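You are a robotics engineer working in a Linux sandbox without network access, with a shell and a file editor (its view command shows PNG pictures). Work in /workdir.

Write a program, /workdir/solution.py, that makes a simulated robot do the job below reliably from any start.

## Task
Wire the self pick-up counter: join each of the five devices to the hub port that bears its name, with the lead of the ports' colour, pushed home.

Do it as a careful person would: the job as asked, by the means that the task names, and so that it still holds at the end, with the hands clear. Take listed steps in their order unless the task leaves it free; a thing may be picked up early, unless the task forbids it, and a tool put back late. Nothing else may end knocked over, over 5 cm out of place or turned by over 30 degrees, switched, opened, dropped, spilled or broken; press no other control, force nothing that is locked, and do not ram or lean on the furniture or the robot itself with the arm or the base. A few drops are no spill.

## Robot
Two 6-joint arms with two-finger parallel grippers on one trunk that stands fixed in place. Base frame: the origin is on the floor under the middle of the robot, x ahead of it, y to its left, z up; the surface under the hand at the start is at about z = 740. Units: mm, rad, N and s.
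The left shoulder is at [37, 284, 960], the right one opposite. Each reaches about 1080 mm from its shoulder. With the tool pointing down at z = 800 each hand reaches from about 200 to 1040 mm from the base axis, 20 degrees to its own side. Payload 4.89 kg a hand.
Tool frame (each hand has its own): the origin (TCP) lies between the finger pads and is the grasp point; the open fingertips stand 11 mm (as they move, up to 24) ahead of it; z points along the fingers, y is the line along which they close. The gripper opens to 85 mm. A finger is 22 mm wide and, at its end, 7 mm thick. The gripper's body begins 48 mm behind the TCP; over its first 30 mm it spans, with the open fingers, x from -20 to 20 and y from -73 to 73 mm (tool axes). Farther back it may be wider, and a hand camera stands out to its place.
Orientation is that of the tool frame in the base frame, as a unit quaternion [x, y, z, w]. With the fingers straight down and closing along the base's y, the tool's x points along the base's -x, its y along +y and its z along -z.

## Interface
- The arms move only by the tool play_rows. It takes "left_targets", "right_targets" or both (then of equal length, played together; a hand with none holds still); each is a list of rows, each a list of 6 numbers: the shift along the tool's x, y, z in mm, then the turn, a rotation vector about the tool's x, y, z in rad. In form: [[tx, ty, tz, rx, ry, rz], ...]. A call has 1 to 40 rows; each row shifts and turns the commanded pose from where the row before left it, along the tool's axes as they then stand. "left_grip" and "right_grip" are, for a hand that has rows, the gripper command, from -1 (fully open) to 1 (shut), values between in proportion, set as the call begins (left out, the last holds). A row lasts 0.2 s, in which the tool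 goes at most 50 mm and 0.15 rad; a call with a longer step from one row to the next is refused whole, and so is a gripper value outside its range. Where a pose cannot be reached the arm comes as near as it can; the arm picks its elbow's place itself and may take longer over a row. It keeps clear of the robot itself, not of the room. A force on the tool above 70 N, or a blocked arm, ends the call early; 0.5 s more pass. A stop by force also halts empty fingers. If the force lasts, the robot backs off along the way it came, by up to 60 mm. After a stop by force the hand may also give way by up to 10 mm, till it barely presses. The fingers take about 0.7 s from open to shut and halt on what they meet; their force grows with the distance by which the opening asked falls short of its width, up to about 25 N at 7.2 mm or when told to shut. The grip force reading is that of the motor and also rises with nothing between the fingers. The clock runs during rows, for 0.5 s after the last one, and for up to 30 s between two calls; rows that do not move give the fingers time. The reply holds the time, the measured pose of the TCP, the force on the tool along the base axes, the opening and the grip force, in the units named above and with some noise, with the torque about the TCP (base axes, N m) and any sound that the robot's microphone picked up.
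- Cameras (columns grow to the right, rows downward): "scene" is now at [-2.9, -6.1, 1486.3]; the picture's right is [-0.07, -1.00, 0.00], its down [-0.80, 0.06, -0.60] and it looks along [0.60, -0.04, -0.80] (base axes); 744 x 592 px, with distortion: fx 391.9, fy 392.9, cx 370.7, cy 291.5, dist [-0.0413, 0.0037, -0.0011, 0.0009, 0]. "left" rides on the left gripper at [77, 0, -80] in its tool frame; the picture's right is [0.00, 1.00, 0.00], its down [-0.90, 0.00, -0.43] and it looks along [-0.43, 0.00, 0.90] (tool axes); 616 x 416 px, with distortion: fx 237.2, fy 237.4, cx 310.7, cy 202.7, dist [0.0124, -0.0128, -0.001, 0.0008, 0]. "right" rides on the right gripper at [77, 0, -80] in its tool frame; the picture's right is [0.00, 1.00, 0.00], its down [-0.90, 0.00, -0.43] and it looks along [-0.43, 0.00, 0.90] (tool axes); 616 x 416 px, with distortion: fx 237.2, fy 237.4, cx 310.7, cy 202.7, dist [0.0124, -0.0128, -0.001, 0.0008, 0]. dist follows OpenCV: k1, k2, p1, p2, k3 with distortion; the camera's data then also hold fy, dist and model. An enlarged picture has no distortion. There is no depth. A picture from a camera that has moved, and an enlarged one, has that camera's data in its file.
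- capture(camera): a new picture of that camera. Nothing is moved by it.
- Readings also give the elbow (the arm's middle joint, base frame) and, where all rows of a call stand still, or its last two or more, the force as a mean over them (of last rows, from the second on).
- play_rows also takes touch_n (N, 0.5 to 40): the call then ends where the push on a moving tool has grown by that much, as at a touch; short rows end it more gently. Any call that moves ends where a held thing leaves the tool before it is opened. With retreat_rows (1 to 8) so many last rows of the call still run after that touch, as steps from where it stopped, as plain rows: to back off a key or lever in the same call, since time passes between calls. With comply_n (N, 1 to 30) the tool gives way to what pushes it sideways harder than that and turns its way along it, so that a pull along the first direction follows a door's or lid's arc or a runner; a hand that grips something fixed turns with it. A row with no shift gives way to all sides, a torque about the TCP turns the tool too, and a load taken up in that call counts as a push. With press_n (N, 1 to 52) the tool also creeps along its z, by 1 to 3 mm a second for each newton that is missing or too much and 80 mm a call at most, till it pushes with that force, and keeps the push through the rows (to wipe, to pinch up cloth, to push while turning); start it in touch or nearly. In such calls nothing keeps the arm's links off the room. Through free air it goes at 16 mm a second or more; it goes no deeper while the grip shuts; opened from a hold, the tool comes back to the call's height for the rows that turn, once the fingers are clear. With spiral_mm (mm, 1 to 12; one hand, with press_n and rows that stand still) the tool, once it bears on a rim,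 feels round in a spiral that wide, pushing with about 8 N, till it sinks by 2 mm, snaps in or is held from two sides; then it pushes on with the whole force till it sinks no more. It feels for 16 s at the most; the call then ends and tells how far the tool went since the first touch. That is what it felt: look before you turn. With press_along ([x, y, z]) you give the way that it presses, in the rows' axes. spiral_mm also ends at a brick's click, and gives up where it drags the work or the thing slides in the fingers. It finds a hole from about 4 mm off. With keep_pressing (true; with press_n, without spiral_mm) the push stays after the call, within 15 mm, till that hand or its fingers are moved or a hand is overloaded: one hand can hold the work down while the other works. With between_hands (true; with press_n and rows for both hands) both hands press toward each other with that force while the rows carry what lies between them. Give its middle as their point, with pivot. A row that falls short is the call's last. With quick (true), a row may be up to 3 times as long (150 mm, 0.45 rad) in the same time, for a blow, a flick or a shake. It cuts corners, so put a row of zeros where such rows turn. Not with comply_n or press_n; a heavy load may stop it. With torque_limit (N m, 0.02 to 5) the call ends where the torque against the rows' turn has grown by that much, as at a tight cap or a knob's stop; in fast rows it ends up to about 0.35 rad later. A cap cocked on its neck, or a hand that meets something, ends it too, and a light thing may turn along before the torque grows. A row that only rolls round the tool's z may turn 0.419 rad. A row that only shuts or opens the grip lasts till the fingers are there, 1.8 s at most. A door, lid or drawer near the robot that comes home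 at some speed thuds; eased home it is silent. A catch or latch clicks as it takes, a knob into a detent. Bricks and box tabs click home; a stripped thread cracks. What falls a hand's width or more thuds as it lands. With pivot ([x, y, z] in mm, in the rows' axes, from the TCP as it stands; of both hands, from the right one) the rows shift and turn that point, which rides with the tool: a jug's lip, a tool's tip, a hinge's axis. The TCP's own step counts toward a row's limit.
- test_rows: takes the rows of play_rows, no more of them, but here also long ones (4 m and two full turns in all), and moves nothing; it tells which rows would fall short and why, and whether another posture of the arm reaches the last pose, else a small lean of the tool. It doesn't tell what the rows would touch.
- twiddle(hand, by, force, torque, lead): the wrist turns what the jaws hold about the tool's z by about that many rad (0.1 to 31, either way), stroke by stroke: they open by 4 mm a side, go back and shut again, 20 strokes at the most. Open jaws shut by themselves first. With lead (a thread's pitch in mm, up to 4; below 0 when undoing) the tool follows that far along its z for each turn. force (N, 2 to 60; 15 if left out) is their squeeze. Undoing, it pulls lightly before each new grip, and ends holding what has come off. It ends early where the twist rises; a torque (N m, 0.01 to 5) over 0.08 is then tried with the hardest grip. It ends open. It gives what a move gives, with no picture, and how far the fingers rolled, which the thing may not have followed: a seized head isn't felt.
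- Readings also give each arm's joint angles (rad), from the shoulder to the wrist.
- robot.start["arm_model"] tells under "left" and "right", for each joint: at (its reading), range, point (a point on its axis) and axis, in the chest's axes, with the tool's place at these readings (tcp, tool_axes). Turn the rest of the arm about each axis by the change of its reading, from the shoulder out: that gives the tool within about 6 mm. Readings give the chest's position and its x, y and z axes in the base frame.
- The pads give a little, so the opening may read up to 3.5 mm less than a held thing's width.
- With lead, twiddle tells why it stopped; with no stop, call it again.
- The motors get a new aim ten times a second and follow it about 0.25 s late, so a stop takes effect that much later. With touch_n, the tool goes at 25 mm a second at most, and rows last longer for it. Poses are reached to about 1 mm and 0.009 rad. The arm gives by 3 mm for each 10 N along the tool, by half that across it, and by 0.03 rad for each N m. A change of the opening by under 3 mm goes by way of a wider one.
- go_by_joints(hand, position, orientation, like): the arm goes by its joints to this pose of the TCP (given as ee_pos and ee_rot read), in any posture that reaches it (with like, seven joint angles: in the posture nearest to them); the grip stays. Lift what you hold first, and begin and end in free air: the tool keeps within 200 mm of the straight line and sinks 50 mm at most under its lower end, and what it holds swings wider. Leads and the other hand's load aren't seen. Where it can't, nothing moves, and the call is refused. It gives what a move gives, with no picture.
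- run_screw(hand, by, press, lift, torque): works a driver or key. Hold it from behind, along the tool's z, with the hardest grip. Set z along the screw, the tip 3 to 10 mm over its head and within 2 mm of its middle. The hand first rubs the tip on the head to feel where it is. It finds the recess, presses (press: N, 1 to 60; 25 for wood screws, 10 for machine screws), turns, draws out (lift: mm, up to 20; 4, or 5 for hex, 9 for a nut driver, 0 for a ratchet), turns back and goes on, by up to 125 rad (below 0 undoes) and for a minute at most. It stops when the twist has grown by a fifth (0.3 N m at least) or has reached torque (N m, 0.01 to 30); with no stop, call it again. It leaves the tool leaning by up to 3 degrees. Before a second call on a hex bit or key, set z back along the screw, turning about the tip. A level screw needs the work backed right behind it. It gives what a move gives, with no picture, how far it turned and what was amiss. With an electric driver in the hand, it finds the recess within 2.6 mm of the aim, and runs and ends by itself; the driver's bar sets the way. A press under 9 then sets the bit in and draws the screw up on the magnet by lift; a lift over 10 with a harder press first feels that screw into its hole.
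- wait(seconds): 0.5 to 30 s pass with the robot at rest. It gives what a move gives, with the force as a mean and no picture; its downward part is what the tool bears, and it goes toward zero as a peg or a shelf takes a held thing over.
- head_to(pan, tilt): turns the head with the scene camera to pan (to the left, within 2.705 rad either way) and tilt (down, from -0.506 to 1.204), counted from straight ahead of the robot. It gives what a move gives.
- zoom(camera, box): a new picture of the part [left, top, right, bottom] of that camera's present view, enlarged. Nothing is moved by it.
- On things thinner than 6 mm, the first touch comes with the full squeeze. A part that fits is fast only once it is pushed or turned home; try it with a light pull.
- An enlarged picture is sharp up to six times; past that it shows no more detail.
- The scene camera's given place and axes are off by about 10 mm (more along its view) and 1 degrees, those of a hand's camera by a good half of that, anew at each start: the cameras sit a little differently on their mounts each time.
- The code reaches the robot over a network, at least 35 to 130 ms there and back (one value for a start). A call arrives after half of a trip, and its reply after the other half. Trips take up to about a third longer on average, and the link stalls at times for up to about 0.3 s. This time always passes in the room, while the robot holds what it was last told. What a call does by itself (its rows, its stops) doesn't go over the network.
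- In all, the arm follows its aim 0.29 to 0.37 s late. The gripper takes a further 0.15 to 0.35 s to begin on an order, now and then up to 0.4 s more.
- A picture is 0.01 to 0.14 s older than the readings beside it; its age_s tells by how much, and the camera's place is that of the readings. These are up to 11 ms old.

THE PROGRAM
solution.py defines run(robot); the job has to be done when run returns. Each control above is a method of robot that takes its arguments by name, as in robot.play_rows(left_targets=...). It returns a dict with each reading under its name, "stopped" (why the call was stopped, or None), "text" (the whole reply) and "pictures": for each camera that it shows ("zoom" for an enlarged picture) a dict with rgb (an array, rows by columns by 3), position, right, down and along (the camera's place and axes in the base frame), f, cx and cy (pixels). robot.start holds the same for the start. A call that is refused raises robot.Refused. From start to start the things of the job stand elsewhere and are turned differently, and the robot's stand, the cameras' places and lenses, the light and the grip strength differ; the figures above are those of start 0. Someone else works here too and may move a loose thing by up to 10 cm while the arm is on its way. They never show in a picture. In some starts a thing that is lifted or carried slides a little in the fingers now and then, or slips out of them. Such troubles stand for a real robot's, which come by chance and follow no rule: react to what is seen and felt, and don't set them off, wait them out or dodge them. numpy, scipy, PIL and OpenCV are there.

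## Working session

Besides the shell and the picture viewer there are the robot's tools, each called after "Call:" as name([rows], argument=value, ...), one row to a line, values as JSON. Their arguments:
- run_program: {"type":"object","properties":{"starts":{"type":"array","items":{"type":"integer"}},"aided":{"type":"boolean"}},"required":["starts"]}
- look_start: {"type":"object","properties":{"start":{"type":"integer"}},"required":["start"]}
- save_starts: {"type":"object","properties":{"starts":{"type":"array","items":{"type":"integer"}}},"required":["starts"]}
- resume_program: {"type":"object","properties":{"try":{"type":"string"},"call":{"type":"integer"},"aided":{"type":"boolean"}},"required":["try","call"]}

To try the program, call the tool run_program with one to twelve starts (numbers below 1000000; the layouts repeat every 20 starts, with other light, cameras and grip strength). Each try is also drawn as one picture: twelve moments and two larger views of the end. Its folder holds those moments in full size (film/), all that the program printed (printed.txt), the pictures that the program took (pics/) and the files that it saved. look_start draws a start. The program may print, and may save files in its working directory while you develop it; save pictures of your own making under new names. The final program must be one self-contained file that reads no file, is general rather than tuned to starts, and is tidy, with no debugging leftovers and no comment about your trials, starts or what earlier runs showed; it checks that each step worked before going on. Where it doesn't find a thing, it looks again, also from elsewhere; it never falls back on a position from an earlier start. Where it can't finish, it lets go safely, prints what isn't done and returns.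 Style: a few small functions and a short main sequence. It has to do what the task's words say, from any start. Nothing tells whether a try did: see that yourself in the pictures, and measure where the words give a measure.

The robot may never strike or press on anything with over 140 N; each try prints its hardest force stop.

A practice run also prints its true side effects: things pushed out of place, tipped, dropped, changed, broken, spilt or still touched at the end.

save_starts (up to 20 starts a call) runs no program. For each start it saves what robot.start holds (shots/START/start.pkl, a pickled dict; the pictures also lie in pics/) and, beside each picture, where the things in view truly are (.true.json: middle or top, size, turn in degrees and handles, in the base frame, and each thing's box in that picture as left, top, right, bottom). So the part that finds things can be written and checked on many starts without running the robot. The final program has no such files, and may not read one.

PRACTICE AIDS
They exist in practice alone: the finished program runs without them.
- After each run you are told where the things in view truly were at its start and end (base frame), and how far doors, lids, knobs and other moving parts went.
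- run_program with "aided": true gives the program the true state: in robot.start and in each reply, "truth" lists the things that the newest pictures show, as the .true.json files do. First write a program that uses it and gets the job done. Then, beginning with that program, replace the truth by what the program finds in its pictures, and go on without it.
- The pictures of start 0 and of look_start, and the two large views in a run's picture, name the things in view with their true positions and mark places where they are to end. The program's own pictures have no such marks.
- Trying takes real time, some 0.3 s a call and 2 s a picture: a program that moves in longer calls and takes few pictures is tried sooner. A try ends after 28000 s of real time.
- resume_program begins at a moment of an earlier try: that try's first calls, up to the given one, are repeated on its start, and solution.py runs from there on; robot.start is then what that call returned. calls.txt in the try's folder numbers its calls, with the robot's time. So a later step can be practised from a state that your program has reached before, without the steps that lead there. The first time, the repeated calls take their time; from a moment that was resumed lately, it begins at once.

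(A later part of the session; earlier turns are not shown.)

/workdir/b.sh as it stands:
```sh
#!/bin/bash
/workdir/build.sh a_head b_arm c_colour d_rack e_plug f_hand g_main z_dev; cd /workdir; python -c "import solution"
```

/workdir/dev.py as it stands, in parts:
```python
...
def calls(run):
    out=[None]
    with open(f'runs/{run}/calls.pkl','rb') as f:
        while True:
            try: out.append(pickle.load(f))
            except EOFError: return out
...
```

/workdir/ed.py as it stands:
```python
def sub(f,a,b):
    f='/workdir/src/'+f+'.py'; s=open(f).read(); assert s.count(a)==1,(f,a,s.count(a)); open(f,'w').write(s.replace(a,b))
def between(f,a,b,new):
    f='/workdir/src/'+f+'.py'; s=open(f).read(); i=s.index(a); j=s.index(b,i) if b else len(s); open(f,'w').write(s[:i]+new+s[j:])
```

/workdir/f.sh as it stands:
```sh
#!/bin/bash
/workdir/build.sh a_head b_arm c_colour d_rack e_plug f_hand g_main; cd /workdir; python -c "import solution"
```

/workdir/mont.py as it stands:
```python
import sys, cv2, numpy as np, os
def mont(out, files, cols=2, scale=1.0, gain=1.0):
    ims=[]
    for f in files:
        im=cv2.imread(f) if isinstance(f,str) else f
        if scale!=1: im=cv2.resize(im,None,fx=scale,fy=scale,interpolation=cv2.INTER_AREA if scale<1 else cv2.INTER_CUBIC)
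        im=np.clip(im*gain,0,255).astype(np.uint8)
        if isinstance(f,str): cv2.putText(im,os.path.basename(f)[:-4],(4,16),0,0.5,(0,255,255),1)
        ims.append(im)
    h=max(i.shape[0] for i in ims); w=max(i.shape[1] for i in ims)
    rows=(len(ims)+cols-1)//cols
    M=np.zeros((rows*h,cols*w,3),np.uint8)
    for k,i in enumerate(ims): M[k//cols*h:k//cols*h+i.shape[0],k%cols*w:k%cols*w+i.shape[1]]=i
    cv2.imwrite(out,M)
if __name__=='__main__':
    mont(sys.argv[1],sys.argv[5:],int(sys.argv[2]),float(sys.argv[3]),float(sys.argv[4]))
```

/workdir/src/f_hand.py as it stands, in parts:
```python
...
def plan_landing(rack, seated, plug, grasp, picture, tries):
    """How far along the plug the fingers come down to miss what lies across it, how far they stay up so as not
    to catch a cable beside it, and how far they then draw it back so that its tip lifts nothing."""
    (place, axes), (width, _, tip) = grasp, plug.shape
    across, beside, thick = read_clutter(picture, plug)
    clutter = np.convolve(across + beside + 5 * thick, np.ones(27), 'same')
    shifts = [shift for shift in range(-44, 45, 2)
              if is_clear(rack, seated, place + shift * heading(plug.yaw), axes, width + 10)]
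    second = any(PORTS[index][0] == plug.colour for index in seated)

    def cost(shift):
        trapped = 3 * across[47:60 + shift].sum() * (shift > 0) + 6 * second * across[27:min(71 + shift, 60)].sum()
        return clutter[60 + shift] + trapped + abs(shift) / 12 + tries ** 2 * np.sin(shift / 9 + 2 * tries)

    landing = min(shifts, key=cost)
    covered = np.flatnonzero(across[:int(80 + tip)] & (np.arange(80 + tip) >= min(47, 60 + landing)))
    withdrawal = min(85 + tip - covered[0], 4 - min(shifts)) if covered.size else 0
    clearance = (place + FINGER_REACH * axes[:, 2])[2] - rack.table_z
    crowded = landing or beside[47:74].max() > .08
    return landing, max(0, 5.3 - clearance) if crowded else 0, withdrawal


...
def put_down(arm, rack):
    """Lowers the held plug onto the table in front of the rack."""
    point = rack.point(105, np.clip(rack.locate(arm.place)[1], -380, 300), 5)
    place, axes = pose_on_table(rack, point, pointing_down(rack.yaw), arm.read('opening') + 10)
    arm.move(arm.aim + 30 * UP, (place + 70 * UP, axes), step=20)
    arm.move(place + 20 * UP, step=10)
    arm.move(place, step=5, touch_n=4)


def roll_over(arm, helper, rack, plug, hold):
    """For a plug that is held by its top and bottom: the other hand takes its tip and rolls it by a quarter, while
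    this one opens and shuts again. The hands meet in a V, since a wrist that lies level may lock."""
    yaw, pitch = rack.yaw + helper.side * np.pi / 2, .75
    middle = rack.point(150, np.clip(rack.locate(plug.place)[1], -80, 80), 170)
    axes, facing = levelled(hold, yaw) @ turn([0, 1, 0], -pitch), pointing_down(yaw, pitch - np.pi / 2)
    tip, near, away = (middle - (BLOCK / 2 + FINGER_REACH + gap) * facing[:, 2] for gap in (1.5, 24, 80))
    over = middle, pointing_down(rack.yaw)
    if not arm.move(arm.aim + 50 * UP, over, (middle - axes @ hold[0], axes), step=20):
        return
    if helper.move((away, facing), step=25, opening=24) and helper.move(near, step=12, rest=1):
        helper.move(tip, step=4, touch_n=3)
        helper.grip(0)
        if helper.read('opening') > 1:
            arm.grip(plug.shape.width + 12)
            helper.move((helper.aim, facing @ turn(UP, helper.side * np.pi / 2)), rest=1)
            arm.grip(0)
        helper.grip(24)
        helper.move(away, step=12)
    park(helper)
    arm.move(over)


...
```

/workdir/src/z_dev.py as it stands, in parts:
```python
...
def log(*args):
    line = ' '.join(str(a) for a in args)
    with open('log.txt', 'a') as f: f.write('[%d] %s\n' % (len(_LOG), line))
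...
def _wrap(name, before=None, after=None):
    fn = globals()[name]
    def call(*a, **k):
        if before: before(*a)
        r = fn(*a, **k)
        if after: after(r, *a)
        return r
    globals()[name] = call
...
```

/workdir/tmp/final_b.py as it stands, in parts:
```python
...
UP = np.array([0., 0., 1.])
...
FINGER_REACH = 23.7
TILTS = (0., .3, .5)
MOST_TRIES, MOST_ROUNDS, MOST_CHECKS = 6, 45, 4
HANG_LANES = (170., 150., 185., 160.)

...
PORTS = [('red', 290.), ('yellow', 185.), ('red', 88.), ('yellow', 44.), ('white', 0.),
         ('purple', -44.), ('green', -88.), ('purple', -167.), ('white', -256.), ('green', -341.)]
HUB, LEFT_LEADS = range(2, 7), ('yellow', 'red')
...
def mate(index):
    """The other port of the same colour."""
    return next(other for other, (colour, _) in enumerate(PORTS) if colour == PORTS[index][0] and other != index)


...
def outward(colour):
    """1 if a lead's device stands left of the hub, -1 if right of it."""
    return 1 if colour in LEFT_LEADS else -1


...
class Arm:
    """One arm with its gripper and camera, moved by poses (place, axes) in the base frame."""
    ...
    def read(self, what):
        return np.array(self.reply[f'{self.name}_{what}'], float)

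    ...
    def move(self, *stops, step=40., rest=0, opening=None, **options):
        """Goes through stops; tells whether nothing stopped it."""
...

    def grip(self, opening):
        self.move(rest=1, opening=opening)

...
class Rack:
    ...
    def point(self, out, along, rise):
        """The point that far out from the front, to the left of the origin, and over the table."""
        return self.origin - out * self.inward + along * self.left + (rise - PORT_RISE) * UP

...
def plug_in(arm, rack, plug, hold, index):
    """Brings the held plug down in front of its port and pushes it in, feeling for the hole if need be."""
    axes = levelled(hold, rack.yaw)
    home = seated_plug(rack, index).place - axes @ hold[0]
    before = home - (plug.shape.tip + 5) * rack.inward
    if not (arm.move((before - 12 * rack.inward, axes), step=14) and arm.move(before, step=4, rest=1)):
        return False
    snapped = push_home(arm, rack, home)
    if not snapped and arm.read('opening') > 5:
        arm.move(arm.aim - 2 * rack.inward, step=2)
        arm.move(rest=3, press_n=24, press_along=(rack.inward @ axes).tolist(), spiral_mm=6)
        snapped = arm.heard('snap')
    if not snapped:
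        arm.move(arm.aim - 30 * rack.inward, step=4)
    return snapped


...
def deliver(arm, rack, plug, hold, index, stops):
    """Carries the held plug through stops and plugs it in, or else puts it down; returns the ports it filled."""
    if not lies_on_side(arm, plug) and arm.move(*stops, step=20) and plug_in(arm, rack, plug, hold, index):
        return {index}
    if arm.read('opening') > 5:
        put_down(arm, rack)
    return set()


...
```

```bash
cd /workdir && cat > tmp/e2.py <<'E'
from ed import *
sub('a_head','TILTS = (0., .3, .5)\n','TILTS = (0., .3, .5)\nSNAG_FORCE = 8.\n')
sub('b_arm','''    def grip(self, opening):''','''    def carry(self, *stops):
        """Takes a held plug through stops, halting if its lead catches; tells whether it got there."""
        return self.move(*stops, step=20, touch_n=SNAG_FORCE)

    def grip(self, opening):''')
sub('f_hand','min(85 + tip - covered[0]','min(100 + tip - covered[0]')
sub('f_hand','''    arm.move(arm.aim + 30 * UP, (place + 70 * UP, axes), step=20)
    arm.move(place + 20 * UP, step=10)
    arm.move(place, step=5, touch_n=4)
''','''    arm.carry((place + 70 * UP, axes))
    arm.move((place, axes), step=5, touch_n=4)
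''')
sub('f_hand','if not arm.move(arm.aim + 50 * UP, over, (middle - axes @ hold[0], axes), step=20):','if not arm.carry(arm.aim + 50 * UP, over, (middle - axes @ hold[0], axes)):')
sub('g_main','arm.move(*stops, step=20) and plug_in','arm.carry(*stops) and plug_in')
E
PYTHONPATH=. python tmp/e2.py && cat src/z_dev.py l.sh lr.sh && ./b.sh && tail -n 2 runs/054_start23*/calls.txt | cut -c1-120; nproc; df -h /workdir | tail -1
```

```text
import pickle as _pickle
_LOG = []
def log(*args):
    line = ' '.join(str(a) for a in args)
    with open('log.txt', 'a') as f: f.write('[%d] %s\n' % (len(_LOG), line))
def heard(reply):
    return [l for l in reply['text'].split('\n') if l.startswith('heard')]
class Spy:
    def __init__(self, robot):
        self._r = robot; self.start = robot.start; self.Refused = robot.Refused; self.last = robot.start
        np.set_printoptions(suppress=True, linewidth=200)
    def __getattr__(self, name):
        fn = getattr(self._r, name)
        def call(**kw):
            r = fn(**kw); self.last = r
            _LOG.append(name)
            with open('calls.pkl', 'ab') as f: _pickle.dump((name, kw, {k: v for k, v in r.items()}), f)
            if 'spiral_mm' in kw: log('  spiral', heard(r))
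            elif heard(r) and heard(r) != ['heard: snap']: log('      ', name, heard(r))
            if r.get('stopped') and 'as was asked' not in r['stopped']: log('       STOP', r['stopped'])
            if name == 'play_rows' and 'out of reach' in r['text']: log('       SHORT', r['text'][r['text'].index('out of reach') + 45:].split('\n')[0])
            return r
        return call
def _wrap(name, before=None, after=None):
    fn = globals()[name]
    def call(*a, **k):
        if before: before(*a)
        r = fn(*a, **k)
        if after: after(r, *a)
        return r
    globals()[name] = call
_run, _S = run, {}
def run(robot): _run(Spy(robot))
def _rack(r, robot, arms):
    if r: _pickle.dump((r.pose, [a.mount for a in arms]), open('calib.pkl', 'wb'))
_wrap('find_rack', after=_rack)
_wrap('adjust', after=lambda r, arms, views, rack, finder, tol: tol < 1 and log('rack', r[0].pose.round(3), 'good', min(sum(e < 1.5 for s, _, e in r[1] if s is a) for a in arms), len(r[1]), np.percentile([m[2] for m in r[1]] or [0], [50, 90, 100]).round(2)))
_wrap('survey', after=lambda r, arms, rack, *a: log('SURVEY', sorted(r[0]), 'over:' + ','.join(u[0] + l[0] for u, l in r[2]), ' '.join('%s(%d,%d,%d d%.2f%s)' % (p.colour[0], *rack.locate(p.place), np.degrees(p.yaw), p.doubt, ' c%.2f' % p.cover if p.cover > .03 else '') for p in r[1])))
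_wrap('wire', before=lambda arms, rack, seated, rough, tries: log('PLUG', rough.colour, np.round(rack.locate(rough.place)), 'tries', tries, (plan_carry(rack, seated, rough)[0], 'D' * (len(plan_carry(rack, seated, rough)[2]) > 7))))
_wrap('lay_afresh', before=lambda arms, rack, seated, index, lane: log('PLUG', 'hang', index))
_wrap('press_again', before=lambda arms, rack, index: log('PLUG', 'press', index))
_wrap('inspect', after=lambda r, arm, rack, *a: log('  fit %s %s z%.1f ypr %s doubt %.3f' % (arm.name, np.round(rack.locate(r[0].place), 1), r[0].place[2] - rack.table_z, np.degrees(r[0].pose[3:]).round(), r[0].doubt) if r[0] else '  fit: nothing seen'))
_wrap('plan_landing', after=lambda r, *a: log('  down', r[0], round(r[1], 1), 'W%d' % r[2] if r[2] else '') or (r[0] and log('  ploughed')))
_wrap('close_in', after=lambda r, *a: r or log('  blocked'))
_wrap('pick', after=lambda r, arm, *a: log('  grip', arm.read('opening')) or r or log('  rejected'))
_wrap('lag', after=lambda r, pic, plug, front, *a: log('  slid %.1f' % r[0], 'HIDDEN %.2f' % r[1] if r[1] > .1 else '') if front else _S.setdefault('gaps', []).append(round(float(r[0]), 1)))
_wrap('standing_out', after=lambda *a: log('GAPS', _S.pop('gaps', [])))
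_wrap('push_home', after=lambda r, arm, rack, home: log('  push', (arm.place - home).round(1), 'SNAP' if r else ''))
_wrap('take_seated', after=lambda r, arm, *a: log('  took', arm.read('opening')))
_wrap('rake', after=lambda *a: log('  raked'))
_wrap('roll_over', before=lambda arm, *a: log('  ONSIDE', arm.read('opening')), after=lambda r, arm, *a: log('  rolled', arm.read('opening')))
python lg.py "$@" | sed 's/ | err [^|]*//; s/ | fit [^|:]*|/ |/; s/ | ploughed [^|]*/ /; s/\(down [-0-9]* [0-9.]* \(W[0-9]* \)\?\)\[[^|]*/\1/; s/ true \[[^]]*\]//; s/good [0-9 ]*\[[^]]*\]//; s/ | SHORT n: row[^|]*short by/ SHORT/g' | cut -c1-220 | grep -v '^$' | paste -sd' ' | sed 's/== /\n/g; s/  */ /g'
cut -c1-200 runs/$1*/log.txt | grep -v SURVEY | sed 's/; the commanded pose.*//' | paste -sd' ' | sed 's/\[[0-9]*\] PLUG/\n&/g; s/\[[0-9]*\] *fit/\n&/g; s/  */ /g'
==> runs/054_start230/calls.txt <==
504 795.3 s play_rows
505 798.6 s play_rows

==> runs/054_start231/calls.txt <==
293 547.7 s play_rows
294 551.1 s play_rows

==> runs/054_start232/calls.txt <==
308 593.9 s play_rows
309 597.9 s play_rows

==> runs/054_start233/calls.txt <==
272 496.9 s play_rows
273 500.6 s play_rows

==> runs/054_start234/calls.txt <==
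302 568.6 s play_rows
303 572.8 s play_rows

==> runs/054_start235/calls.txt <==
270 492.5 s play_rows
271 496.6 s play_rows

==> runs/054_start236/calls.txt <==
322 586.0 s play_rows
323 589.5 s play_rows

==> runs/054_start237/calls.txt <==
270 507.2 s play_rows
271 510.5 s play_rows

==> runs/054_start238/calls.txt <==
291 521.0 s play_rows
292 525.1 s play_rows

==> runs/054_start239/calls.txt <==
269 497.2 s play_rows
270 500.9 s play_rows
2
/dev/vda        252G  2.8G   79G   4% /
```

```bash
cd /workdir && cat build.sh && cat >> src/z_dev.py <<'E'
_carry = Arm.carry
def _logged_carry(self, *stops):
    r = _carry(self, *stops)
    if not r: log('  CARRYSTOP', self.place, self.read('force'), self.reply['stopped'], self.read('opening'))
    return r
Arm.carry = _logged_carry
_wrap('put_down', after=lambda r, arm, *a: log('  PUTDOWN', arm.place, arm.read('force')))
E
cat > src/x_snag.py <<'E'
_deliver, _done = deliver, []
def deliver(arm, rack, plug, hold, index, stops):
    if index in HUB and plug.colour in ('yellow', 'white') and plug.colour not in _done:
        _done.append(plug.colour)
        log('  FAULT taut')
        along = PORTS[mate(index)][1] - outward(plug.colour) * 640
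        stops = [stops[0], rack.point(150, along, 300 if plug.colour == 'yellow' else 450), *stops[1:]]
    return _deliver(arm, rack, plug, hold, index, stops)
E
./build.sh a_head b_arm c_colour d_rack e_plug f_hand g_main z_dev x_snag; python -c "import solution"
```

```text
#!/bin/bash
cd /workdir; for n in "$@"; do cat src/$n.py; done > solution.py
```

Call:
run_program(starts=[230,213])

```text
start 230: the program ran to its end; ended at 1414 s after 587 calls; force stops 0; side effects: none; picture: runs/056_start230/film.png
truly, at the start (base frame, mm): red lead middle [400.0, 19.0, 743.0]; red plug middle [396.0, 271.0, 746.0], turned 1.0 degrees; red plug middle [405.0, -233.0, 746.0], turned -179.0 degrees; purple lead middle [348.0, -133.0, 742.0]; purple plug middle [370.0, 98.0, 745.0], turned -5.0 degrees; purple plug middle [327.0, -363.0, 745.0], turned 175.0 degrees; yellow lead middle [419.0, -96.0, 743.0]; yellow plug middle [429.0, 147.0, 746.0], turned -3.0 degrees; yellow plug middle [408.0, -339.0, 746.0], turned 178.0 degrees; green lead middle [263.0, -38.0, 742.0]; green plug middle [267.0, 227.0, 745.0], turned -1.0 degrees; green plug middle [259.0, -301.0, 745.0], turned 179.0 degrees; white lead middle [251.0, 42.0, 742.0]; white plug middle [258.0, 302.0, 745.0], turned -1.0 degrees; white plug middle [246.0, -218.0, 745.0], turned 179.0 degrees; battery middle [361.0, -517.0, 767.0], turned -90.0 degrees
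truly, at the end (base frame, mm): red lead middle [339.0, 163.0, 753.0]; red plug middle [461.0, 265.0, 774.0], turned -90.0 degrees; red plug middle [462.0, 63.0, 775.0], turned -90.0 degrees; purple lead middle [343.0, -125.0, 754.0]; purple plug middle [461.0, -69.0, 775.0], turned -90.0 degrees; purple plug middle [461.0, -192.0, 775.0], turned -90.0 degrees; yellow lead middle [338.0, 99.0, 755.0]; yellow plug middle [463.0, 160.0, 775.0], turned -90.0 degrees; yellow plug middle [464.0, 19.0, 775.0], turned -90.0 degrees; green lead middle [340.0, -257.0, 757.0]; green plug middle [464.0, -113.0, 775.0], turned -90.0 degrees; green plug middle [464.0, -366.0, 775.0], turned -90.0 degrees; white lead middle [368.0, -137.0, 759.0]; white plug middle [460.0, -25.0, 775.0], turned -90.0 degrees; white plug middle [460.0, -282.0, 775.0], turned -88.0 degrees; battery middle [361.0, -621.0, 767.0], turned -90.0 degrees
All five leads are plugged in.

start 213: the program ran to its end; ended at 1092 s after 462 calls; force stops 0; side effects: none; picture: runs/056_start213/film.png
truly, at the start (base frame, mm): red lead middle [554.0, 46.0, 743.0]; red plug middle [541.0, 298.0, 746.0], turned 3.0 degrees; red plug middle [561.0, -206.0, 746.0], turned 179.0 degrees; purple lead middle [557.0, -129.0, 742.0]; purple plug middle [527.0, 100.0, 745.0], turned 8.0 degrees; purple plug middle [589.0, -358.0, 745.0], turned -172.0 degrees; yellow lead middle [479.0, -25.0, 743.0]; yellow plug middle [495.0, 217.0, 746.0], turned 1.0 degrees; yellow plug middle [460.0, -267.0, 746.0], turned 176.0 degrees; green lead middle [513.0, -137.0, 743.0]; green plug middle [484.0, 126.0, 746.0], turned 10.0 degrees; green plug middle [538.0, -400.0, 745.0], turned -174.0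 degrees; white lead middle [411.0, 50.0, 742.0]; white plug middle [415.0, 310.0, 745.0], turned -1.0 degrees; white plug middle [409.0, -210.0, 745.0], turned 179.0 degrees; battery middle [511.0, -467.0, 767.0], turned -90.0 degrees
truly, at the end (base frame, mm): red lead middle [490.0, 221.0, 754.0]; red plug middle [612.0, 315.0, 775.0], turned -90.0 degrees; red plug middle [612.0, 113.0, 775.0], turned -90.0 degrees; purple lead middle [494.0, -96.0, 757.0]; purple plug middle [611.0, -19.0, 775.0], turned -90.0 degrees; purple plug middle [611.0, -142.0, 775.0], turned -90.0 degrees; yellow lead middle [496.0, 108.0, 759.0]; yellow plug middle [613.0, 210.0, 774.0], turned -90.0 degrees; yellow plug middle [613.0, 69.0, 775.0], turned -90.0 degrees; green lead middle [501.0, -156.0, 756.0]; green plug middle [614.0, -63.0, 775.0], turned -91.0 degrees; green plug middle [614.0, -316.0, 775.0], turned -90.0 degrees; white lead middle [487.0, -102.0, 756.0]; white plug middle [610.0, -231.0, 775.0], turned -90.0 degrees; white plug middle [610.0, 25.0, 775.0], turned -90.0 degrees; tag barrel middle [421.0, -623.0, 772.0], turned -90.0 degrees
All five leads are plugged in.
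```

```bash
cd /workdir; ./f.sh; sh lr.sh 056_start230; echo; sh lr.sh 056_start213
```

```text
[25] rack [475.83 -25.125 774.909 -0.001] good 20 40 [0.32 0.59 1.05] 
[29] PLUG yellow [ 49. 172.] tries 0 (1, '') 
[35] fit left [ 47.5 170.3] z7.3 ypr [87. -0. 2.] doubt 0.008 [36] down 0 0 [42] slid -0.4 [42] grip 15.6 [47] push [-0.4 0.2 1.1] SNAP 
[53] PLUG yellow [ 77. 133.] tries 0 (3, '') 
[59] fit left [ 76.4 132.1] z7.3 ypr [-73. 1. 73.] doubt 0.007 [60] down -30 2.4 [60] ploughed [67] grip 6.3 [67] rejected 
[73] PLUG yellow [ 62. 107.] tries 1 (3, '') 
[79] fit left [ 62.2 107.3] z8.1 ypr [-45. 0. 76.] doubt 0.005 [80] down 8 1.7 [80] ploughed [87] slid 0.4 [87] grip 15.2 [87] FAULT taut [88] play_rows ['heard: pop'] [88] SHORT n: row 30 (row 30: joint 3 at its end (1 is at the shoulder); short by 19.0 mm and 0.0 rad) [88] CARRYSTOP [ 337.2 -406.2 1012.8] [-0.4 -0.4 -0.9] None 14.8 [90] PUTDOWN [ 371. -404.8 768.7] [-0.9 0.6 -0.7] 
[96] PLUG yellow [ 85. -21.] tries 0 (1, '') 
[102] fit left [ 86.5 -22.2] z7.0 ypr [38. 0. 3.] doubt 0.006 [103] down 6 2.8 [103] ploughed [110] slid -0.4 [110] grip 14.7 [115] push [-0.3 -0.2 -0.1] SNAP 
[121] PLUG yellow [191. 132.] tries 0 (3, '') 
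[127] fit left [190. 133.] z7.2 ypr [-67. 3. -2.] doubt 0.004 [128] down -22 2.4 [128] ploughed [135] slid -0.8 [135] grip 15.0 [139] push [-0.6 -0.2 -0. ] SNAP 
[145] PLUG red [ 81. 311.] tries 0 (0, '') 
[151] fit left [ 79.1 311.6] z5.6 ypr [90. 0. 2.] doubt 0.008 [152] down 0 0 [158] slid -0.4 [158] grip 11.9 [163] push [-0.2 0.3 -1.1] SNAP 
[169] PLUG red [ 83. 113.] tries 0 (2, '') 
[175] fit left [ 81.5 113.5] z6.9 ypr [-57. 0. -0.] doubt 0.007 [176] down 16 2.4 [176] ploughed [183] slid 0.0 [183] grip 12.1 [187] push [-0.5 0.1 0.3] SNAP 
[193] PLUG purple [ 148. -339.] tries 0 (7, '') [197] SHORT n: row 12 (row 12: the arm would meet the robot's body; short by 16.0 mm and 0.122 rad) 
[200] fit right [ 147.7 -338.9] z4.7 ypr [-106. -1. -7.] doubt 0.004 [202] down 0 0 [208] slid -0.4 [208] grip 17.0 [212] push [-0. 0.3 0.1] SNAP 
[218] PLUG purple [ 90. -76.] tries 0 (5, '') 
[224] fit right [ 91.3 -77.3] z5.5 ypr [74. -0. 5.] doubt 0.004 [225] down -24 2.8 [225] ploughed [232] slid -8.4 [233] grip 17.3 [233] rejected 
[239] PLUG purple [ 85. -70.] tries 1 (5, '') 
[245] fit right [ 85.4 -70.6] z6.2 ypr [60. 0. 3.] doubt 0.004 [246] down 22 2.1 [246] ploughed [253] slid 0.8 [253] grip 16.8 [257] push [0.2 0.3 1.1] SNAP 
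[263] PLUG white [ 231. -195.] tries 0 (8, '') 
[270] fit right [ 230.2 -194.8] z4.6 ypr [-88. -0. -1.] doubt 0.014 [272] down 0 0 [278] slid -0.8 [278] grip 13.9 [283] push [ 0.7 0.1 -0.3] SNAP 
[289] PLUG white [257. -12.] tries 0 (4, '') [306] raked 
[310] PLUG white [256. -10.] tries 1 (4, '') [330] raked 
[334] PLUG white [253. -12.] tries 2 (4, '') [350] raked 
[354] PLUG hang 8 [361] took 14.0 [362] play_rows ['heard: pop'] [368] push [ 0.2 0.3 -0.5] SNAP 
[374] PLUG white [151. -56.] tries 0 (4, '') 
[380] fit right [149.9 -53.3] z5.3 ypr [45. -1. 60.] doubt 0.029 [381] down 18 3.1 [381] ploughed [388] slid 0.8 HIDDEN 0.25 [389] grip 14.1 [389] rejected 
[395] PLUG white [151. -53.] tries 1 (4, '') 
[401] fit right [152.1 -52.3] z4.0 ypr [41. 5. 57.] doubt 0.054 [402] down 14 2.5 [402] ploughed [409] slid -1.2 HIDDEN 0.23 [410] grip 13.9 [410] rejected 
[416] PLUG white [154. -51.] tries 2 (4, '') 
[422] fit right [153.3 -51.1] z3.6 ypr [40. 4. 56.] doubt 0.065 [423] down 4 2.6 [423] ploughed [430] slid -2.0 HIDDEN 0.25 [431] grip 14.0 [431] rejected 
[437] PLUG hang 8 [444] took 13.9 [445] play_rows ['heard: pop'] [451] push [ 0.3 -0.3 0.4] SNAP 
[457] PLUG white [157. -25.] tries 0 (4, '') 
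[463] fit right [155.1 -24.8] z6.1 ypr [101. -1. 2.] doubt 0.033 [464] down -18 2.2 W48 [464] ploughed [471] slid -2.4 [471] grip 14.3 [471] FAULT taut [472] play_rows ['heard: pop'] [472] SHORT n: row 31 (row 31: joint 3 at its end (1 is at the shoulder); short by 13.0 mm and 0.0 rad) [472] CARRYSTOP [ 321.6 332.5 1169. ] [ 0.1 0.3 -1.1] None 14.3 [474] PUTDOWN [372.1 274.6 769.9] [ 0.8 -0.1 1. ] 
[480] PLUG white [178. 81.] tries 0 (8, '') 
[486] fit right [176.4 82.3] z8.2 ypr [-42. 3. -1.] doubt 0.009 [487] down -12 0 [487] ploughed [494] slid 2.4 [494] grip 14.7 [499] push [-5.4 -1.1 -0.7] [501] spiral ['heard: snap'] [501] STOP stopped in row 3 (right hand): it sank and bears again, or is held from two sides 
[507] PLUG white [230. 2.] tries 0 (4, '') 
[513] fit right [228.7 0.5] z7.1 ypr [91. 6. -1.] doubt 0.042 [514] down 10 0.9 [514] ploughed [521] slid -5.6 [521] grip 14.1 [525] push [0.4 0.4 0.3] SNAP 
[531] PLUG green [ 195. -194.] tries 0 (9, '') [534] SHORT n: row 21 (row 21: joint 6 at its end (1 is at the shoulder); short by 4.0 mm and 0.035 rad) 
[537] fit right [ 193.2 -193.1] z6.1 ypr [-146. -1. 87.] doubt 0.013 [538] down -2 2.7 [538] ploughed [545] slid 0.4 [545] grip 10.9 [550] push [-11.7 0.4 0.6] [552] spiral ['heard: snap'] [552] STOP stopped in row 3 (right hand): it sank and bears again, or is held from two sides 
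[558] PLUG green [223. -36.] tries 0 (6, '') 
[564] fit right [223.9 -36.9] z5.9 ypr [103. -1. 86.] doubt 0.008 [565] down 0 0 [571] slid 0.4 [571] grip 11.3 [575] push [-0.3 0.4 0.6] SNAP [585] GAPS [1.6, 1.6, 1.2, 1.2, 1.2, 0.4, 0.0, 0.0, 0.0, 0.0]

[25] rack [625.998 25.015 775.552 -0. ] good 19 39 [0.26 0.66 0.83] 
[29] PLUG green [ 88. -423.] tries 0 (9, '') 
[35] fit right [ 88. -423.3] z5.6 ypr [-83. 0. 3.] doubt 0.010 [36] down 0 0 [42] slid 0.0 [42] grip 10.6 [46] push [0.4 0.2 0.3] SNAP 
[52] PLUG green [166. -36.] tries 0 (6, '') 
[58] fit right [164.7 -35.5] z7.4 ypr [90. 0. 0.] doubt 0.010 [59] down -8 1.4 [59] ploughed [66] slid 1.2 [66] grip 10.8 [70] push [-0.3 -0. 1.8] SNAP 
[76] PLUG yellow [133. 191.] tries 0 (1, '') 
[82] fit left [131.8 190.5] z6.9 ypr [90. -0. 1.] doubt 0.007 [83] down 0 0 [89] slid -0.4 [89] grip 15.3 [94] push [-0.3 0.3 0.8] SNAP 
[100] PLUG yellow [151. 122.] tries 0 (3, '') 
[106] fit left [149.6 120.9] z5.7 ypr [-61. -0. 2.] doubt 0.002 [107] down 0 0 [113] slid -0.4 [113] grip 14.8 [113] FAULT taut [114] CARRYSTOP [ 480. -217.9 957.6] [ 2.6 5.8 -2.8] stopped in row 23 (left hand): the force on the tool changed by as much as was asked [116] PUTDOWN [ 519.8 -220.1 771.2] [-0.4 0.7 0.2] 
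[122] PLUG yellow [ 119. -262.] tries 1 (3, '') 
[128] fit right [ 120.8 -260.9] z11.1 ypr [-69. -16. 93.] doubt 0.012 [129] down 12 0 [129] ploughed [136] slid -0.8 [136] grip 12.7 [136] ONSIDE 12.7 [148] rolled 15.1 [152] push [-0.8 0.4 -1.1] SNAP 
[158] PLUG red [ 85. 274.] tries 0 (0, '') 
[164] fit left [ 85.1 272.9] z6.5 ypr [94. 1. 0.] doubt 0.008 [165] down 0 0 [171] slid 0.0 [171] grip 12.0 [176] push [-0.1 -0. 0.2] SNAP 
[182] PLUG red [113. 98.] tries 0 (2, '') 
[188] fit left [112.4 99.4] z7.3 ypr [-92. 3. -2.] doubt 0.003 [189] down 18 1.9 [189] ploughed [196] slid -0.4 [196] grip 12.0 [200] push [-0.4 -0.2 0.4] SNAP 
[206] PLUG purple [ 47. -300.] tries 0 (7, '') 
[212] fit right [ 44.7 -300.4] z4.9 ypr [-87. -0. 9.] doubt 0.005 [213] down 0 0 [219] slid -0.8 [219] grip 17.5 [224] push [-8.8 -0.1 0. ] [226] spiral ['heard: snap'] [226] STOP stopped in row 3 (right hand): it sank and bears again, or is held from two sides 
[232] PLUG purple [120. -66.] tries 0 (5, '') 
[238] fit right [118.2 -66.2] z5.1 ypr [58. -1. 6.] doubt 0.003 [239] down 0 0 [245] slid 0.0 [245] grip 17.2 [249] push [-0. 0.3 0.6] SNAP 
[255] PLUG white [ 218. -237.] tries 0 (8, '') 
[261] fit right [ 217.1 -237. ] z5.8 ypr [-91. -0. -3.] doubt 0.018 [262] down 0 0 [268] slid 0.8 [268] grip 13.7 [272] push [ 0.3 -0. 0.5] SNAP 
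[278] PLUG white [214. -6.] tries 0 (4, '') 
[284] fit left [213.5 -4.6] z5.0 ypr [73. -1. 2.] doubt 0.035 [285] down 0 0 [291] slid 2.8 [291] grip 14.0 [291] FAULT taut [292] play_rows ['heard: pop'] [296] push [-0.2 -0.4 0.1] SNAP 
[302] PLUG white [139. 98.] tries 0 (8, '') 
[308] fit right [140. 98.6] z8.1 ypr [-45. 1. -1.] doubt 0.023 [309] down 22 0.1 [309] ploughed [312] blocked [312] grip 24.2 [312] rejected 
[318] PLUG white [138. 105.] tries 1 (8, '') 
[324] fit right [139.1 107.2] z6.1 ypr [-29. 2. -1.] doubt 0.112 [325] down 10 2.1 [325] ploughed [332] grip 6.2 [332] rejected 
[338] PLUG white [115. 85.] tries 2 (8, '') 
[344] fit right [115.4 85.4] z5.9 ypr [-25. 0. -5.] doubt 0.048 [345] down -44 2.4 [345] ploughed [352] slid 0.0 HIDDEN 0.37 [353] grip 14.4 [353] rejected 
[359] PLUG hang 4 [366] took 14.2 [367] play_rows ['heard: pop'] [373] push [0.3 0.1 0.2] SNAP 
[379] PLUG white [151. 5.] tries 0 (4, '') 
[385] fit left [150.7 5.6] z7.4 ypr [94. 10. 0.] doubt 0.058 [386] down 6 0.4 [386] ploughed [389] blocked [389] grip 24.8 [389] rejected 
[395] PLUG white [146. 12.] tries 1 (4, '') 
[401] fit left [146.4 11.7] z5.9 ypr [70. 1. 57.] doubt 0.055 [402] down 18 2.3 [402] ploughed [409] slid -5.2 [409] grip 13.9 [413] push [ 1.7 -0.3 0.6] SNAP [423] GAPS [0.0, 5.2, 0.0, 0.0, 0.8, 1.2, 0.8, 1.2, 0.8, 0.8] 
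[423] PLUG press 1 [430] took 15.2 [432] push [ 5.8 -0.2 0.5] [442] GAPS [-0.4, 2.0, 0.0, 0.0, 0.4, 0.8, 0.8, 1.2, 0.8, 0.4] 
[442] PLUG press 1 [449] took 15.1 [450] push [ 2.4 -0. 0.4] [460] GAPS [0.0, 0.4, 0.0, 0.0, 0.4, 0.8, 0.4, 0.8, 0.4, 0.0]
```

```bash
cd /workdir && cat pz.py mo.py; cat > t29.py <<'E'
import pickle,sys,numpy as np
np.set_printoptions(suppress=True,linewidth=200)
def load(run):
    f=open(f'runs/{run}/calls.pkl','rb'); out=[]
    while True:
        try: out.append(pickle.load(f))
        except EOFError: return out
if __name__=='__main__':
    for run in ('056_start230','056_start213'):
        C=load(run); F=[]
        for i,(n,kw,r) in enumerate(C):
            if kw.get('touch_n')==8:
                h='left' if 'left_targets' in kw else 'right'; F.append(r[h+'_force'])
        F=np.array(F); print(run,len(F),F.mean(0).round(2),F.std(0).round(2),np.sort(np.linalg.norm(F,axis=1))[-5:].round(1))
        if '230' in run:
            for i in range(288,308):
                n,kw,r=C[i]; h='left' if 'left_targets' in kw else 'right'
                print(i+1,n,h,kw.get('touch_n'),r.get(h+'_ee_pos'),r.get(h+'_force'),r.get('stopped'), r['text'][:150].replace('\n',' ') if n=='test_rows' else '')
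E
python t29.py
```

```text
# pz.py run cols scale [i ...]: montage of zooms logged by snap (or given calls)
import sys,re
from dev import *
run=glob.glob(f'runs/{sys.argv[1]}*')[0].split('/')[1]; C=calls(run); ims=[]
L=[(int(a),'') for a in sys.argv[4:]] or [(int(m[1]),m[2]) for m in re.finditer(r'\[(\d+)\] pic (.*)',open(f'runs/{run}/log.txt').read())]
for i,name in L:
    im=C[i][2]['pictures']['zoom']['rgb'][...,::-1].copy(); cv2.putText(im,f'{i} {name}',(4,30),0,1,(0,255,255),2); ims.append(im)
ims=ims[int(__import__("os").environ.get("SKIP",0)):]
mont('tmp/a.png',ims,int(sys.argv[2]),float(sys.argv[3]),1.25)
from t13 import *
# mo.py cols step run k k ... : mosaics of the surveys at/after those calls (-1 last, a all)
ims=[]
for a in sys.argv[3:]:
    if 'start' in a: run=a; rack,S=surveys(run); continue
    sel=S if a=='a' else [S[-1]] if a=='-1' else [s for s in S if int(a.split(':')[0])<=s[0]+2<=int(a.split(':')[1])] if ':' in a else [next(s for s in S if s[0]+2>=int(a))]
    for i,p in sel:
        im=mosaic(rack,p,float(sys.argv[2])); cv2.putText(im,f'{run} {i+2}',(4,im.shape[0]-6),0,.5,(0,255,255),1); ims.append(im)
mont('tmp/a.png',ims,int(sys.argv[1]),1.0)
056_start230 28 [-0.11  0.05 -0.21] [0.42 0.44 0.59] [1.1 1.1 1.1 1.2 1.8]
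289 zoom right None None None None 
290 play_rows left None [419.3, 636.1, 1063.3] [0.5, -0.2, 0.1] None 
291 test_rows right None None None None right hand would fall short: row 3, 4 (row 3: the arm would meet the robot's body; short by 41.0 mm and 0.0 rad; another posture of the arm reaches th
292 test_rows right None None None None right hand would fall short: row 3, 4 (row 3: the arm would meet the robot's body; short by 46.0 mm and 0.0 rad; another posture of the arm reaches th
293 test_rows right None None None None right hand would fall short: row 3, 4 (row 3: the arm would meet the robot's body; short by 47.0 mm and 0.0 rad; another posture of the arm reaches th
294 play_rows right None [416.9, -642.1, 1062.4] [-1.1, -0.7, 0.2] None 
295 test_rows left None None None None left hand would fall short: row 5, 6 (row 5: the arm would meet the robot's body; short by 42.0 mm and 0.0 rad; another posture of the arm reaches the
296 test_rows left None None None None left hand would fall short: row 5, 6 (row 5: the arm would meet the robot's body; short by 45.0 mm and 0.0 rad; another posture of the arm reaches the
297 test_rows left None None None None left hand would fall short: row 5, 6 (row 5: the arm would meet the robot's body; short by 46.0 mm and 0.0 rad; another posture of the arm reaches the
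298 test_rows right None None None None right hand would fall short: row 5 (row 5: the arm would meet the robot's body; short by 17.0 mm and 0.0 rad; another posture of the arm reaches the l
299 test_rows right None None None None every row is in reach
300 play_rows right None [213.6, -45.7, 876.8] [-0.6, -0.5, 0.5] None 
301 play_rows right None [212.9, -43.9, 788.0] [0.7, 0.1, -0.3] None 
302 play_rows right 5 [212.9, -43.6, 770.6] [1.4, 1.2, 1.1] stopped in row 5 (right hand): the force on the tool changed by as much as was asked; the commanded pose now lies on the row's line, as far along as the tool got 
303 play_rows right None [225.6, -43.6, 776.7] [-0.2, -0.2, -0.5] None 
304 play_rows right 5 [225.7, -43.8, 772.1] [0.7, 0.1, 0.5] stopped in row 3 (right hand): the force on the tool changed by as much as was asked; the commanded pose now lies on the row's line, as far along as the tool got 
305 play_rows right 15 [298.5, -43.9, 771.1] [0.6, 0.3, 0.0] None 
306 play_rows right None [297.6, -43.0, 865.4] [0.0, -0.3, -0.1] None 
307 play_rows right None [333.1, -206.7, 1050.3] [-0.1, -0.2, -0.8] None 
308 zoom right None None None None 
056_start213 21 [ 0.18  0.3  -0.34] [0.77 1.42 0.7 ] [1.1 1.2 1.4 2.6 6.9]
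```

```bash
cd /workdir && python mo.py 2 1.3 056_start230 263 289 310 334 374 457 && cp tmp/a.png tmp/b.png && python pz.py 056_start230 3 0.6 379 387 400 408 421 429 && echo ok
```

```text
Traceback (most recent call last):
  File "/workdir/pz.py", line 7, in <module>
    im=C[i][2]['pictures']['zoom']['rgb'][...,::-1].copy(); cv2.putText(im,f'{i} {name}',(4,30),0,1,(0,255,255),2); ims.append(im)
       ~~~~~~~~~~~~~~~~~~~^^^^^^^^
KeyError: 'zoom'
```

```bash
cd /workdir && python pz.py 056_start230 2 0.8 378 387 400 408 421 429 && echo ok
```

```text
Traceback (most recent call last):
  File "/workdir/pz.py", line 7, in <module>
    im=C[i][2]['pictures']['zoom']['rgb'][...,::-1].copy(); cv2.putText(im,f'{i} {name}',(4,30),0,1,(0,255,255),2); ims.append(im)
       ~~~~~~~~~~~~~~~~~~~^^^^^^^^
KeyError: 'zoom'
```

View /workdir/tmp/b.png

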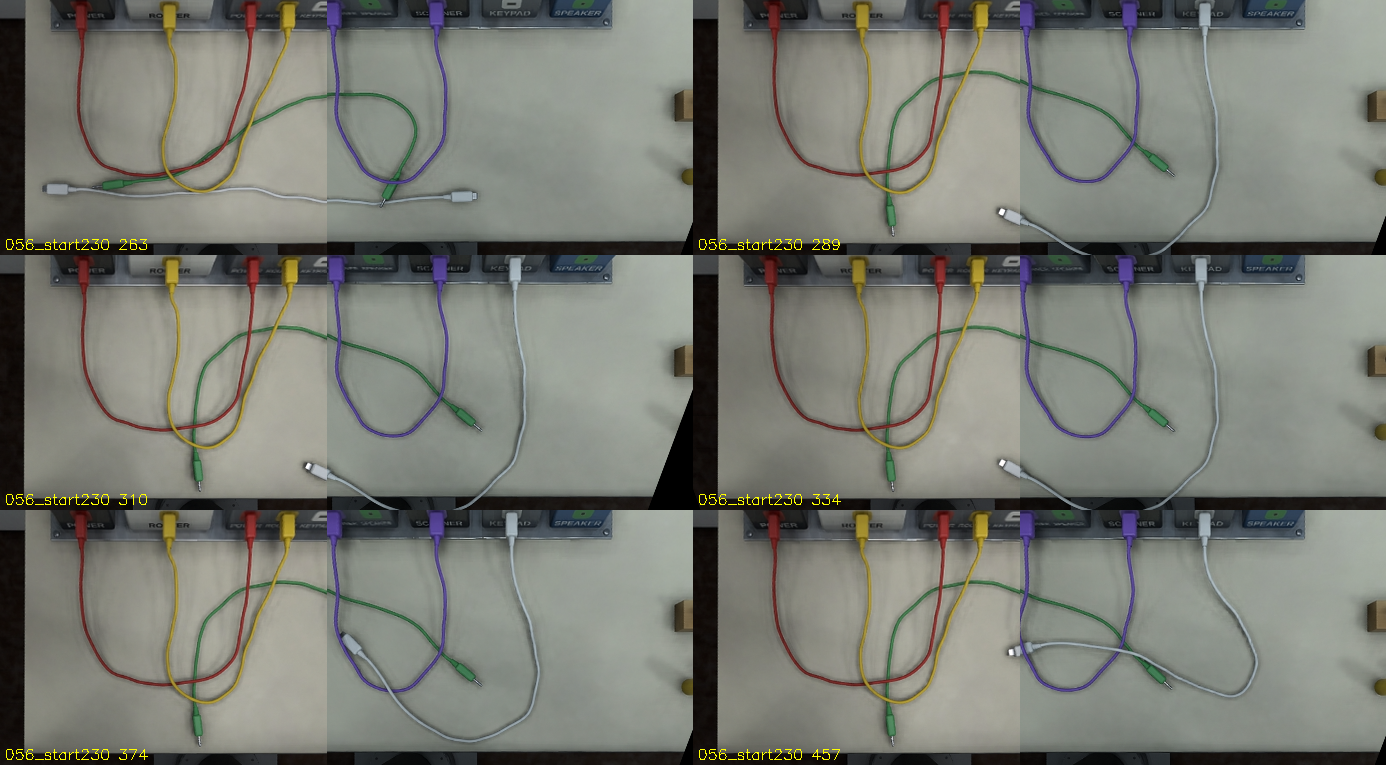

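```bash
cd /workdir && Z=$(python -c "
from t29 import *
C=load('056_start230'); print(*[i for i in range(377,431) if C[i][0]=='zoom' and C[i][1]['box'][2]-C[i][1]['box'][0]<300])"); echo $Z; python pz.py 056_start230 3 0.7 $Z && echo ok
```

```text
377 379 387 398 400 408 419 421 429Traceback (most recent call last):
  File "/workdir/pz.py", line 7, in <module>
    im=C[i][2]['pictures']['zoom']['rgb'][...,::-1].copy(); cv2.putText(im,f'{i} {name}',(4,30),0,1,(0,255,255),2); ims.append(im)
       ~~~~~~~~~~~~~~~~~~~^^^^^^^^
KeyError: 'zoom'
```

```bash
cd /workdir && cat dev.py | head -30; python pz.py 056_start230 3 0.7 378 380 388 399 401 409 420 422 430 && echo ok
```

```text
import numpy as np, cv2, pickle, glob, json
from scipy.spatial.transform import Rotation as Rot
from scipy.optimize import least_squares
from mont import mont
np.set_printoptions(suppress=True, precision=3, linewidth=160)
def load(f): return pickle.load(open(f,'rb'))
def camR(p): return np.column_stack([p['right'],p['down'],p['along']])
def proj(p,X,dm=None):
    C=Rot.from_matrix(camR(p)).as_matrix(); o=np.array(p['position']); f=p['f']
    if dm is not None:
        o=o+C@dm[:3]; C=C@Rot.from_rotvec(dm[3:6]).as_matrix()
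        if len(dm)>6: f=f*(1+dm[6])
    Y=(np.asarray(X)-o)@C
    return Y[...,:2]/Y[...,2:]*f+[p['cx'],p['cy']]
def rect(p,o,u,v,w,h,s,dm=None):
    a=np.arange(-w/2,w/2+1e-6,s); b=np.arange(-h/2,h/2+1e-6,s)
    X=np.array(o)+a[None,:,None]*np.array(u)+b[:,None,None]*np.array(v)
    uv=proj(p,X,dm).astype(np.float32)
    return cv2.remap(np.ascontiguousarray(p['rgb']),uv[...,0],uv[...,1],cv2.INTER_CUBIC)
def calls(run):
    out=[None]
    with open(f'runs/{run}/calls.pkl','rb') as f:
        while True:
            try: out.append(pickle.load(f))
            except EOFError: return out
def source(*names):
    return ''.join(open(f'/workdir/src/{n}.py').read() for n in names)
class Fake:
    def __init__(s,start): s.start=start
def start_of(run):
ok
```

View /workdir/tmp/a.png

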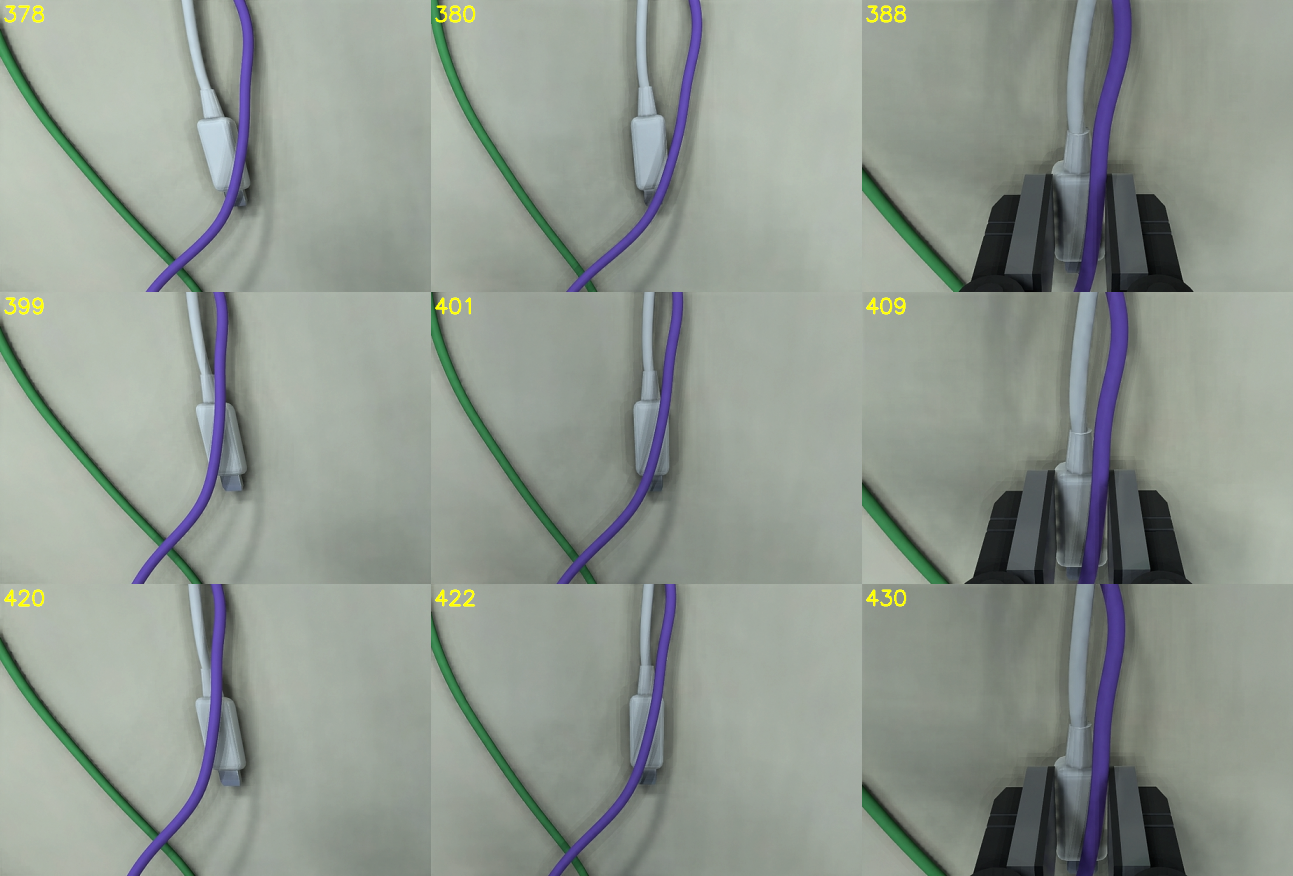

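```bash
cd /workdir && python - <<'E'
from ed import *
sub('f_hand','arm.move((before - 12 * rack.inward, axes), step=14) and','arm.carry((before - 12 * rack.inward, axes)) and')
E
./f.sh && cp solution.py tmp/final_c.py && md5sum solution.py && diff tmp/final_b.py solution.py; awk 'length>120' solution.py | wc -l; grep -n "open(\|pickle\|log(\|truth" solution.py; rm -f runs/056*/calls.pkl
```

```text
9f65d8b91012e6b0e322f14421e77a97  solution.py
22a23
> SNAG_FORCE = 8.
193a195,198
>     def carry(self, *stops):
>         """Takes a held plug through stops, halting if its lead catches; tells whether it got there."""
>         return self.move(*stops, step=20, touch_n=SNAG_FORCE)
> 
527,528c532
<     pairs = set()
<     for lower, match in maps.items():
---
>     def long_pieces(match):
531,534c535,541
<         pieces = [labels == label for label in np.flatnonzero((boxes[:, 2] > 32) & (boxes[:, 4] > 150))[1:]]
<         if len(pieces) > 1:
<             gaps = bridged(np.any(pieces, axis=0)) & ~np.any([bridged(piece) for piece in pieces], axis=0)
<             pairs |= {(upper, lower) for upper in maps if upper != lower and (maps[upper][gaps] > .5).sum() > 18}
---
>         return [labels == label for label in np.flatnonzero((boxes[:, 2] > 32) & (boxes[:, 4] > 150))[1:]]
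> 
>     pieces, pairs = {colour: long_pieces(match) for colour, match in maps.items()}, set()
>     for lower, own in pieces.items():
>         if len(own) > 1:
>             gaps = bridged(np.any(own, axis=0)) & ~np.any([bridged(piece) for piece in own], axis=0)
>             pairs |= {(upper, lower) for upper in pieces if sum(piece[gaps].sum() for piece in pieces[upper]) > 18}
632c639
<     withdrawal = min(85 + tip - covered[0], 4 - min(shifts)) if covered.size else 0
---
>     withdrawal = min(100 + tip - covered[0], 4 - min(shifts)) if covered.size else 0
772,774c779,780
<     arm.move(arm.aim + 30 * UP, (place + 70 * UP, axes), step=20)
<     arm.move(place + 20 * UP, step=10)
<     arm.move(place, step=5, touch_n=4)
---
>     arm.carry((place + 70 * UP, axes))
>     arm.move((place, axes), step=5, touch_n=4)
785c791
<     if not arm.move(arm.aim + 50 * UP, over, (middle - axes @ hold[0], axes), step=20):
---
>     if not arm.carry(arm.aim + 50 * UP, over, (middle - axes @ hold[0], axes)):
814c820
<     if not (arm.move((before - 12 * rack.inward, axes), step=14) and arm.move(before, step=4, rest=1)):
---
>     if not (arm.carry((before - 12 * rack.inward, axes)) and arm.move(before, step=4, rest=1)):
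926c932
<     if not lies_on_side(arm, plug) and arm.move(*stops, step=20) and plug_in(arm, rack, plug, hold, index):
---
>     if not lies_on_side(arm, plug) and arm.carry(*stops) and plug_in(arm, rack, plug, hold, index):
0
223:# Each colour against the table top, as log(red / green) and log(blue / green).
235:    ratio = np.log((rgb + 4) / (table + 4))
244:    ratio = np.log((rgb + 4) / (table + 4))
```

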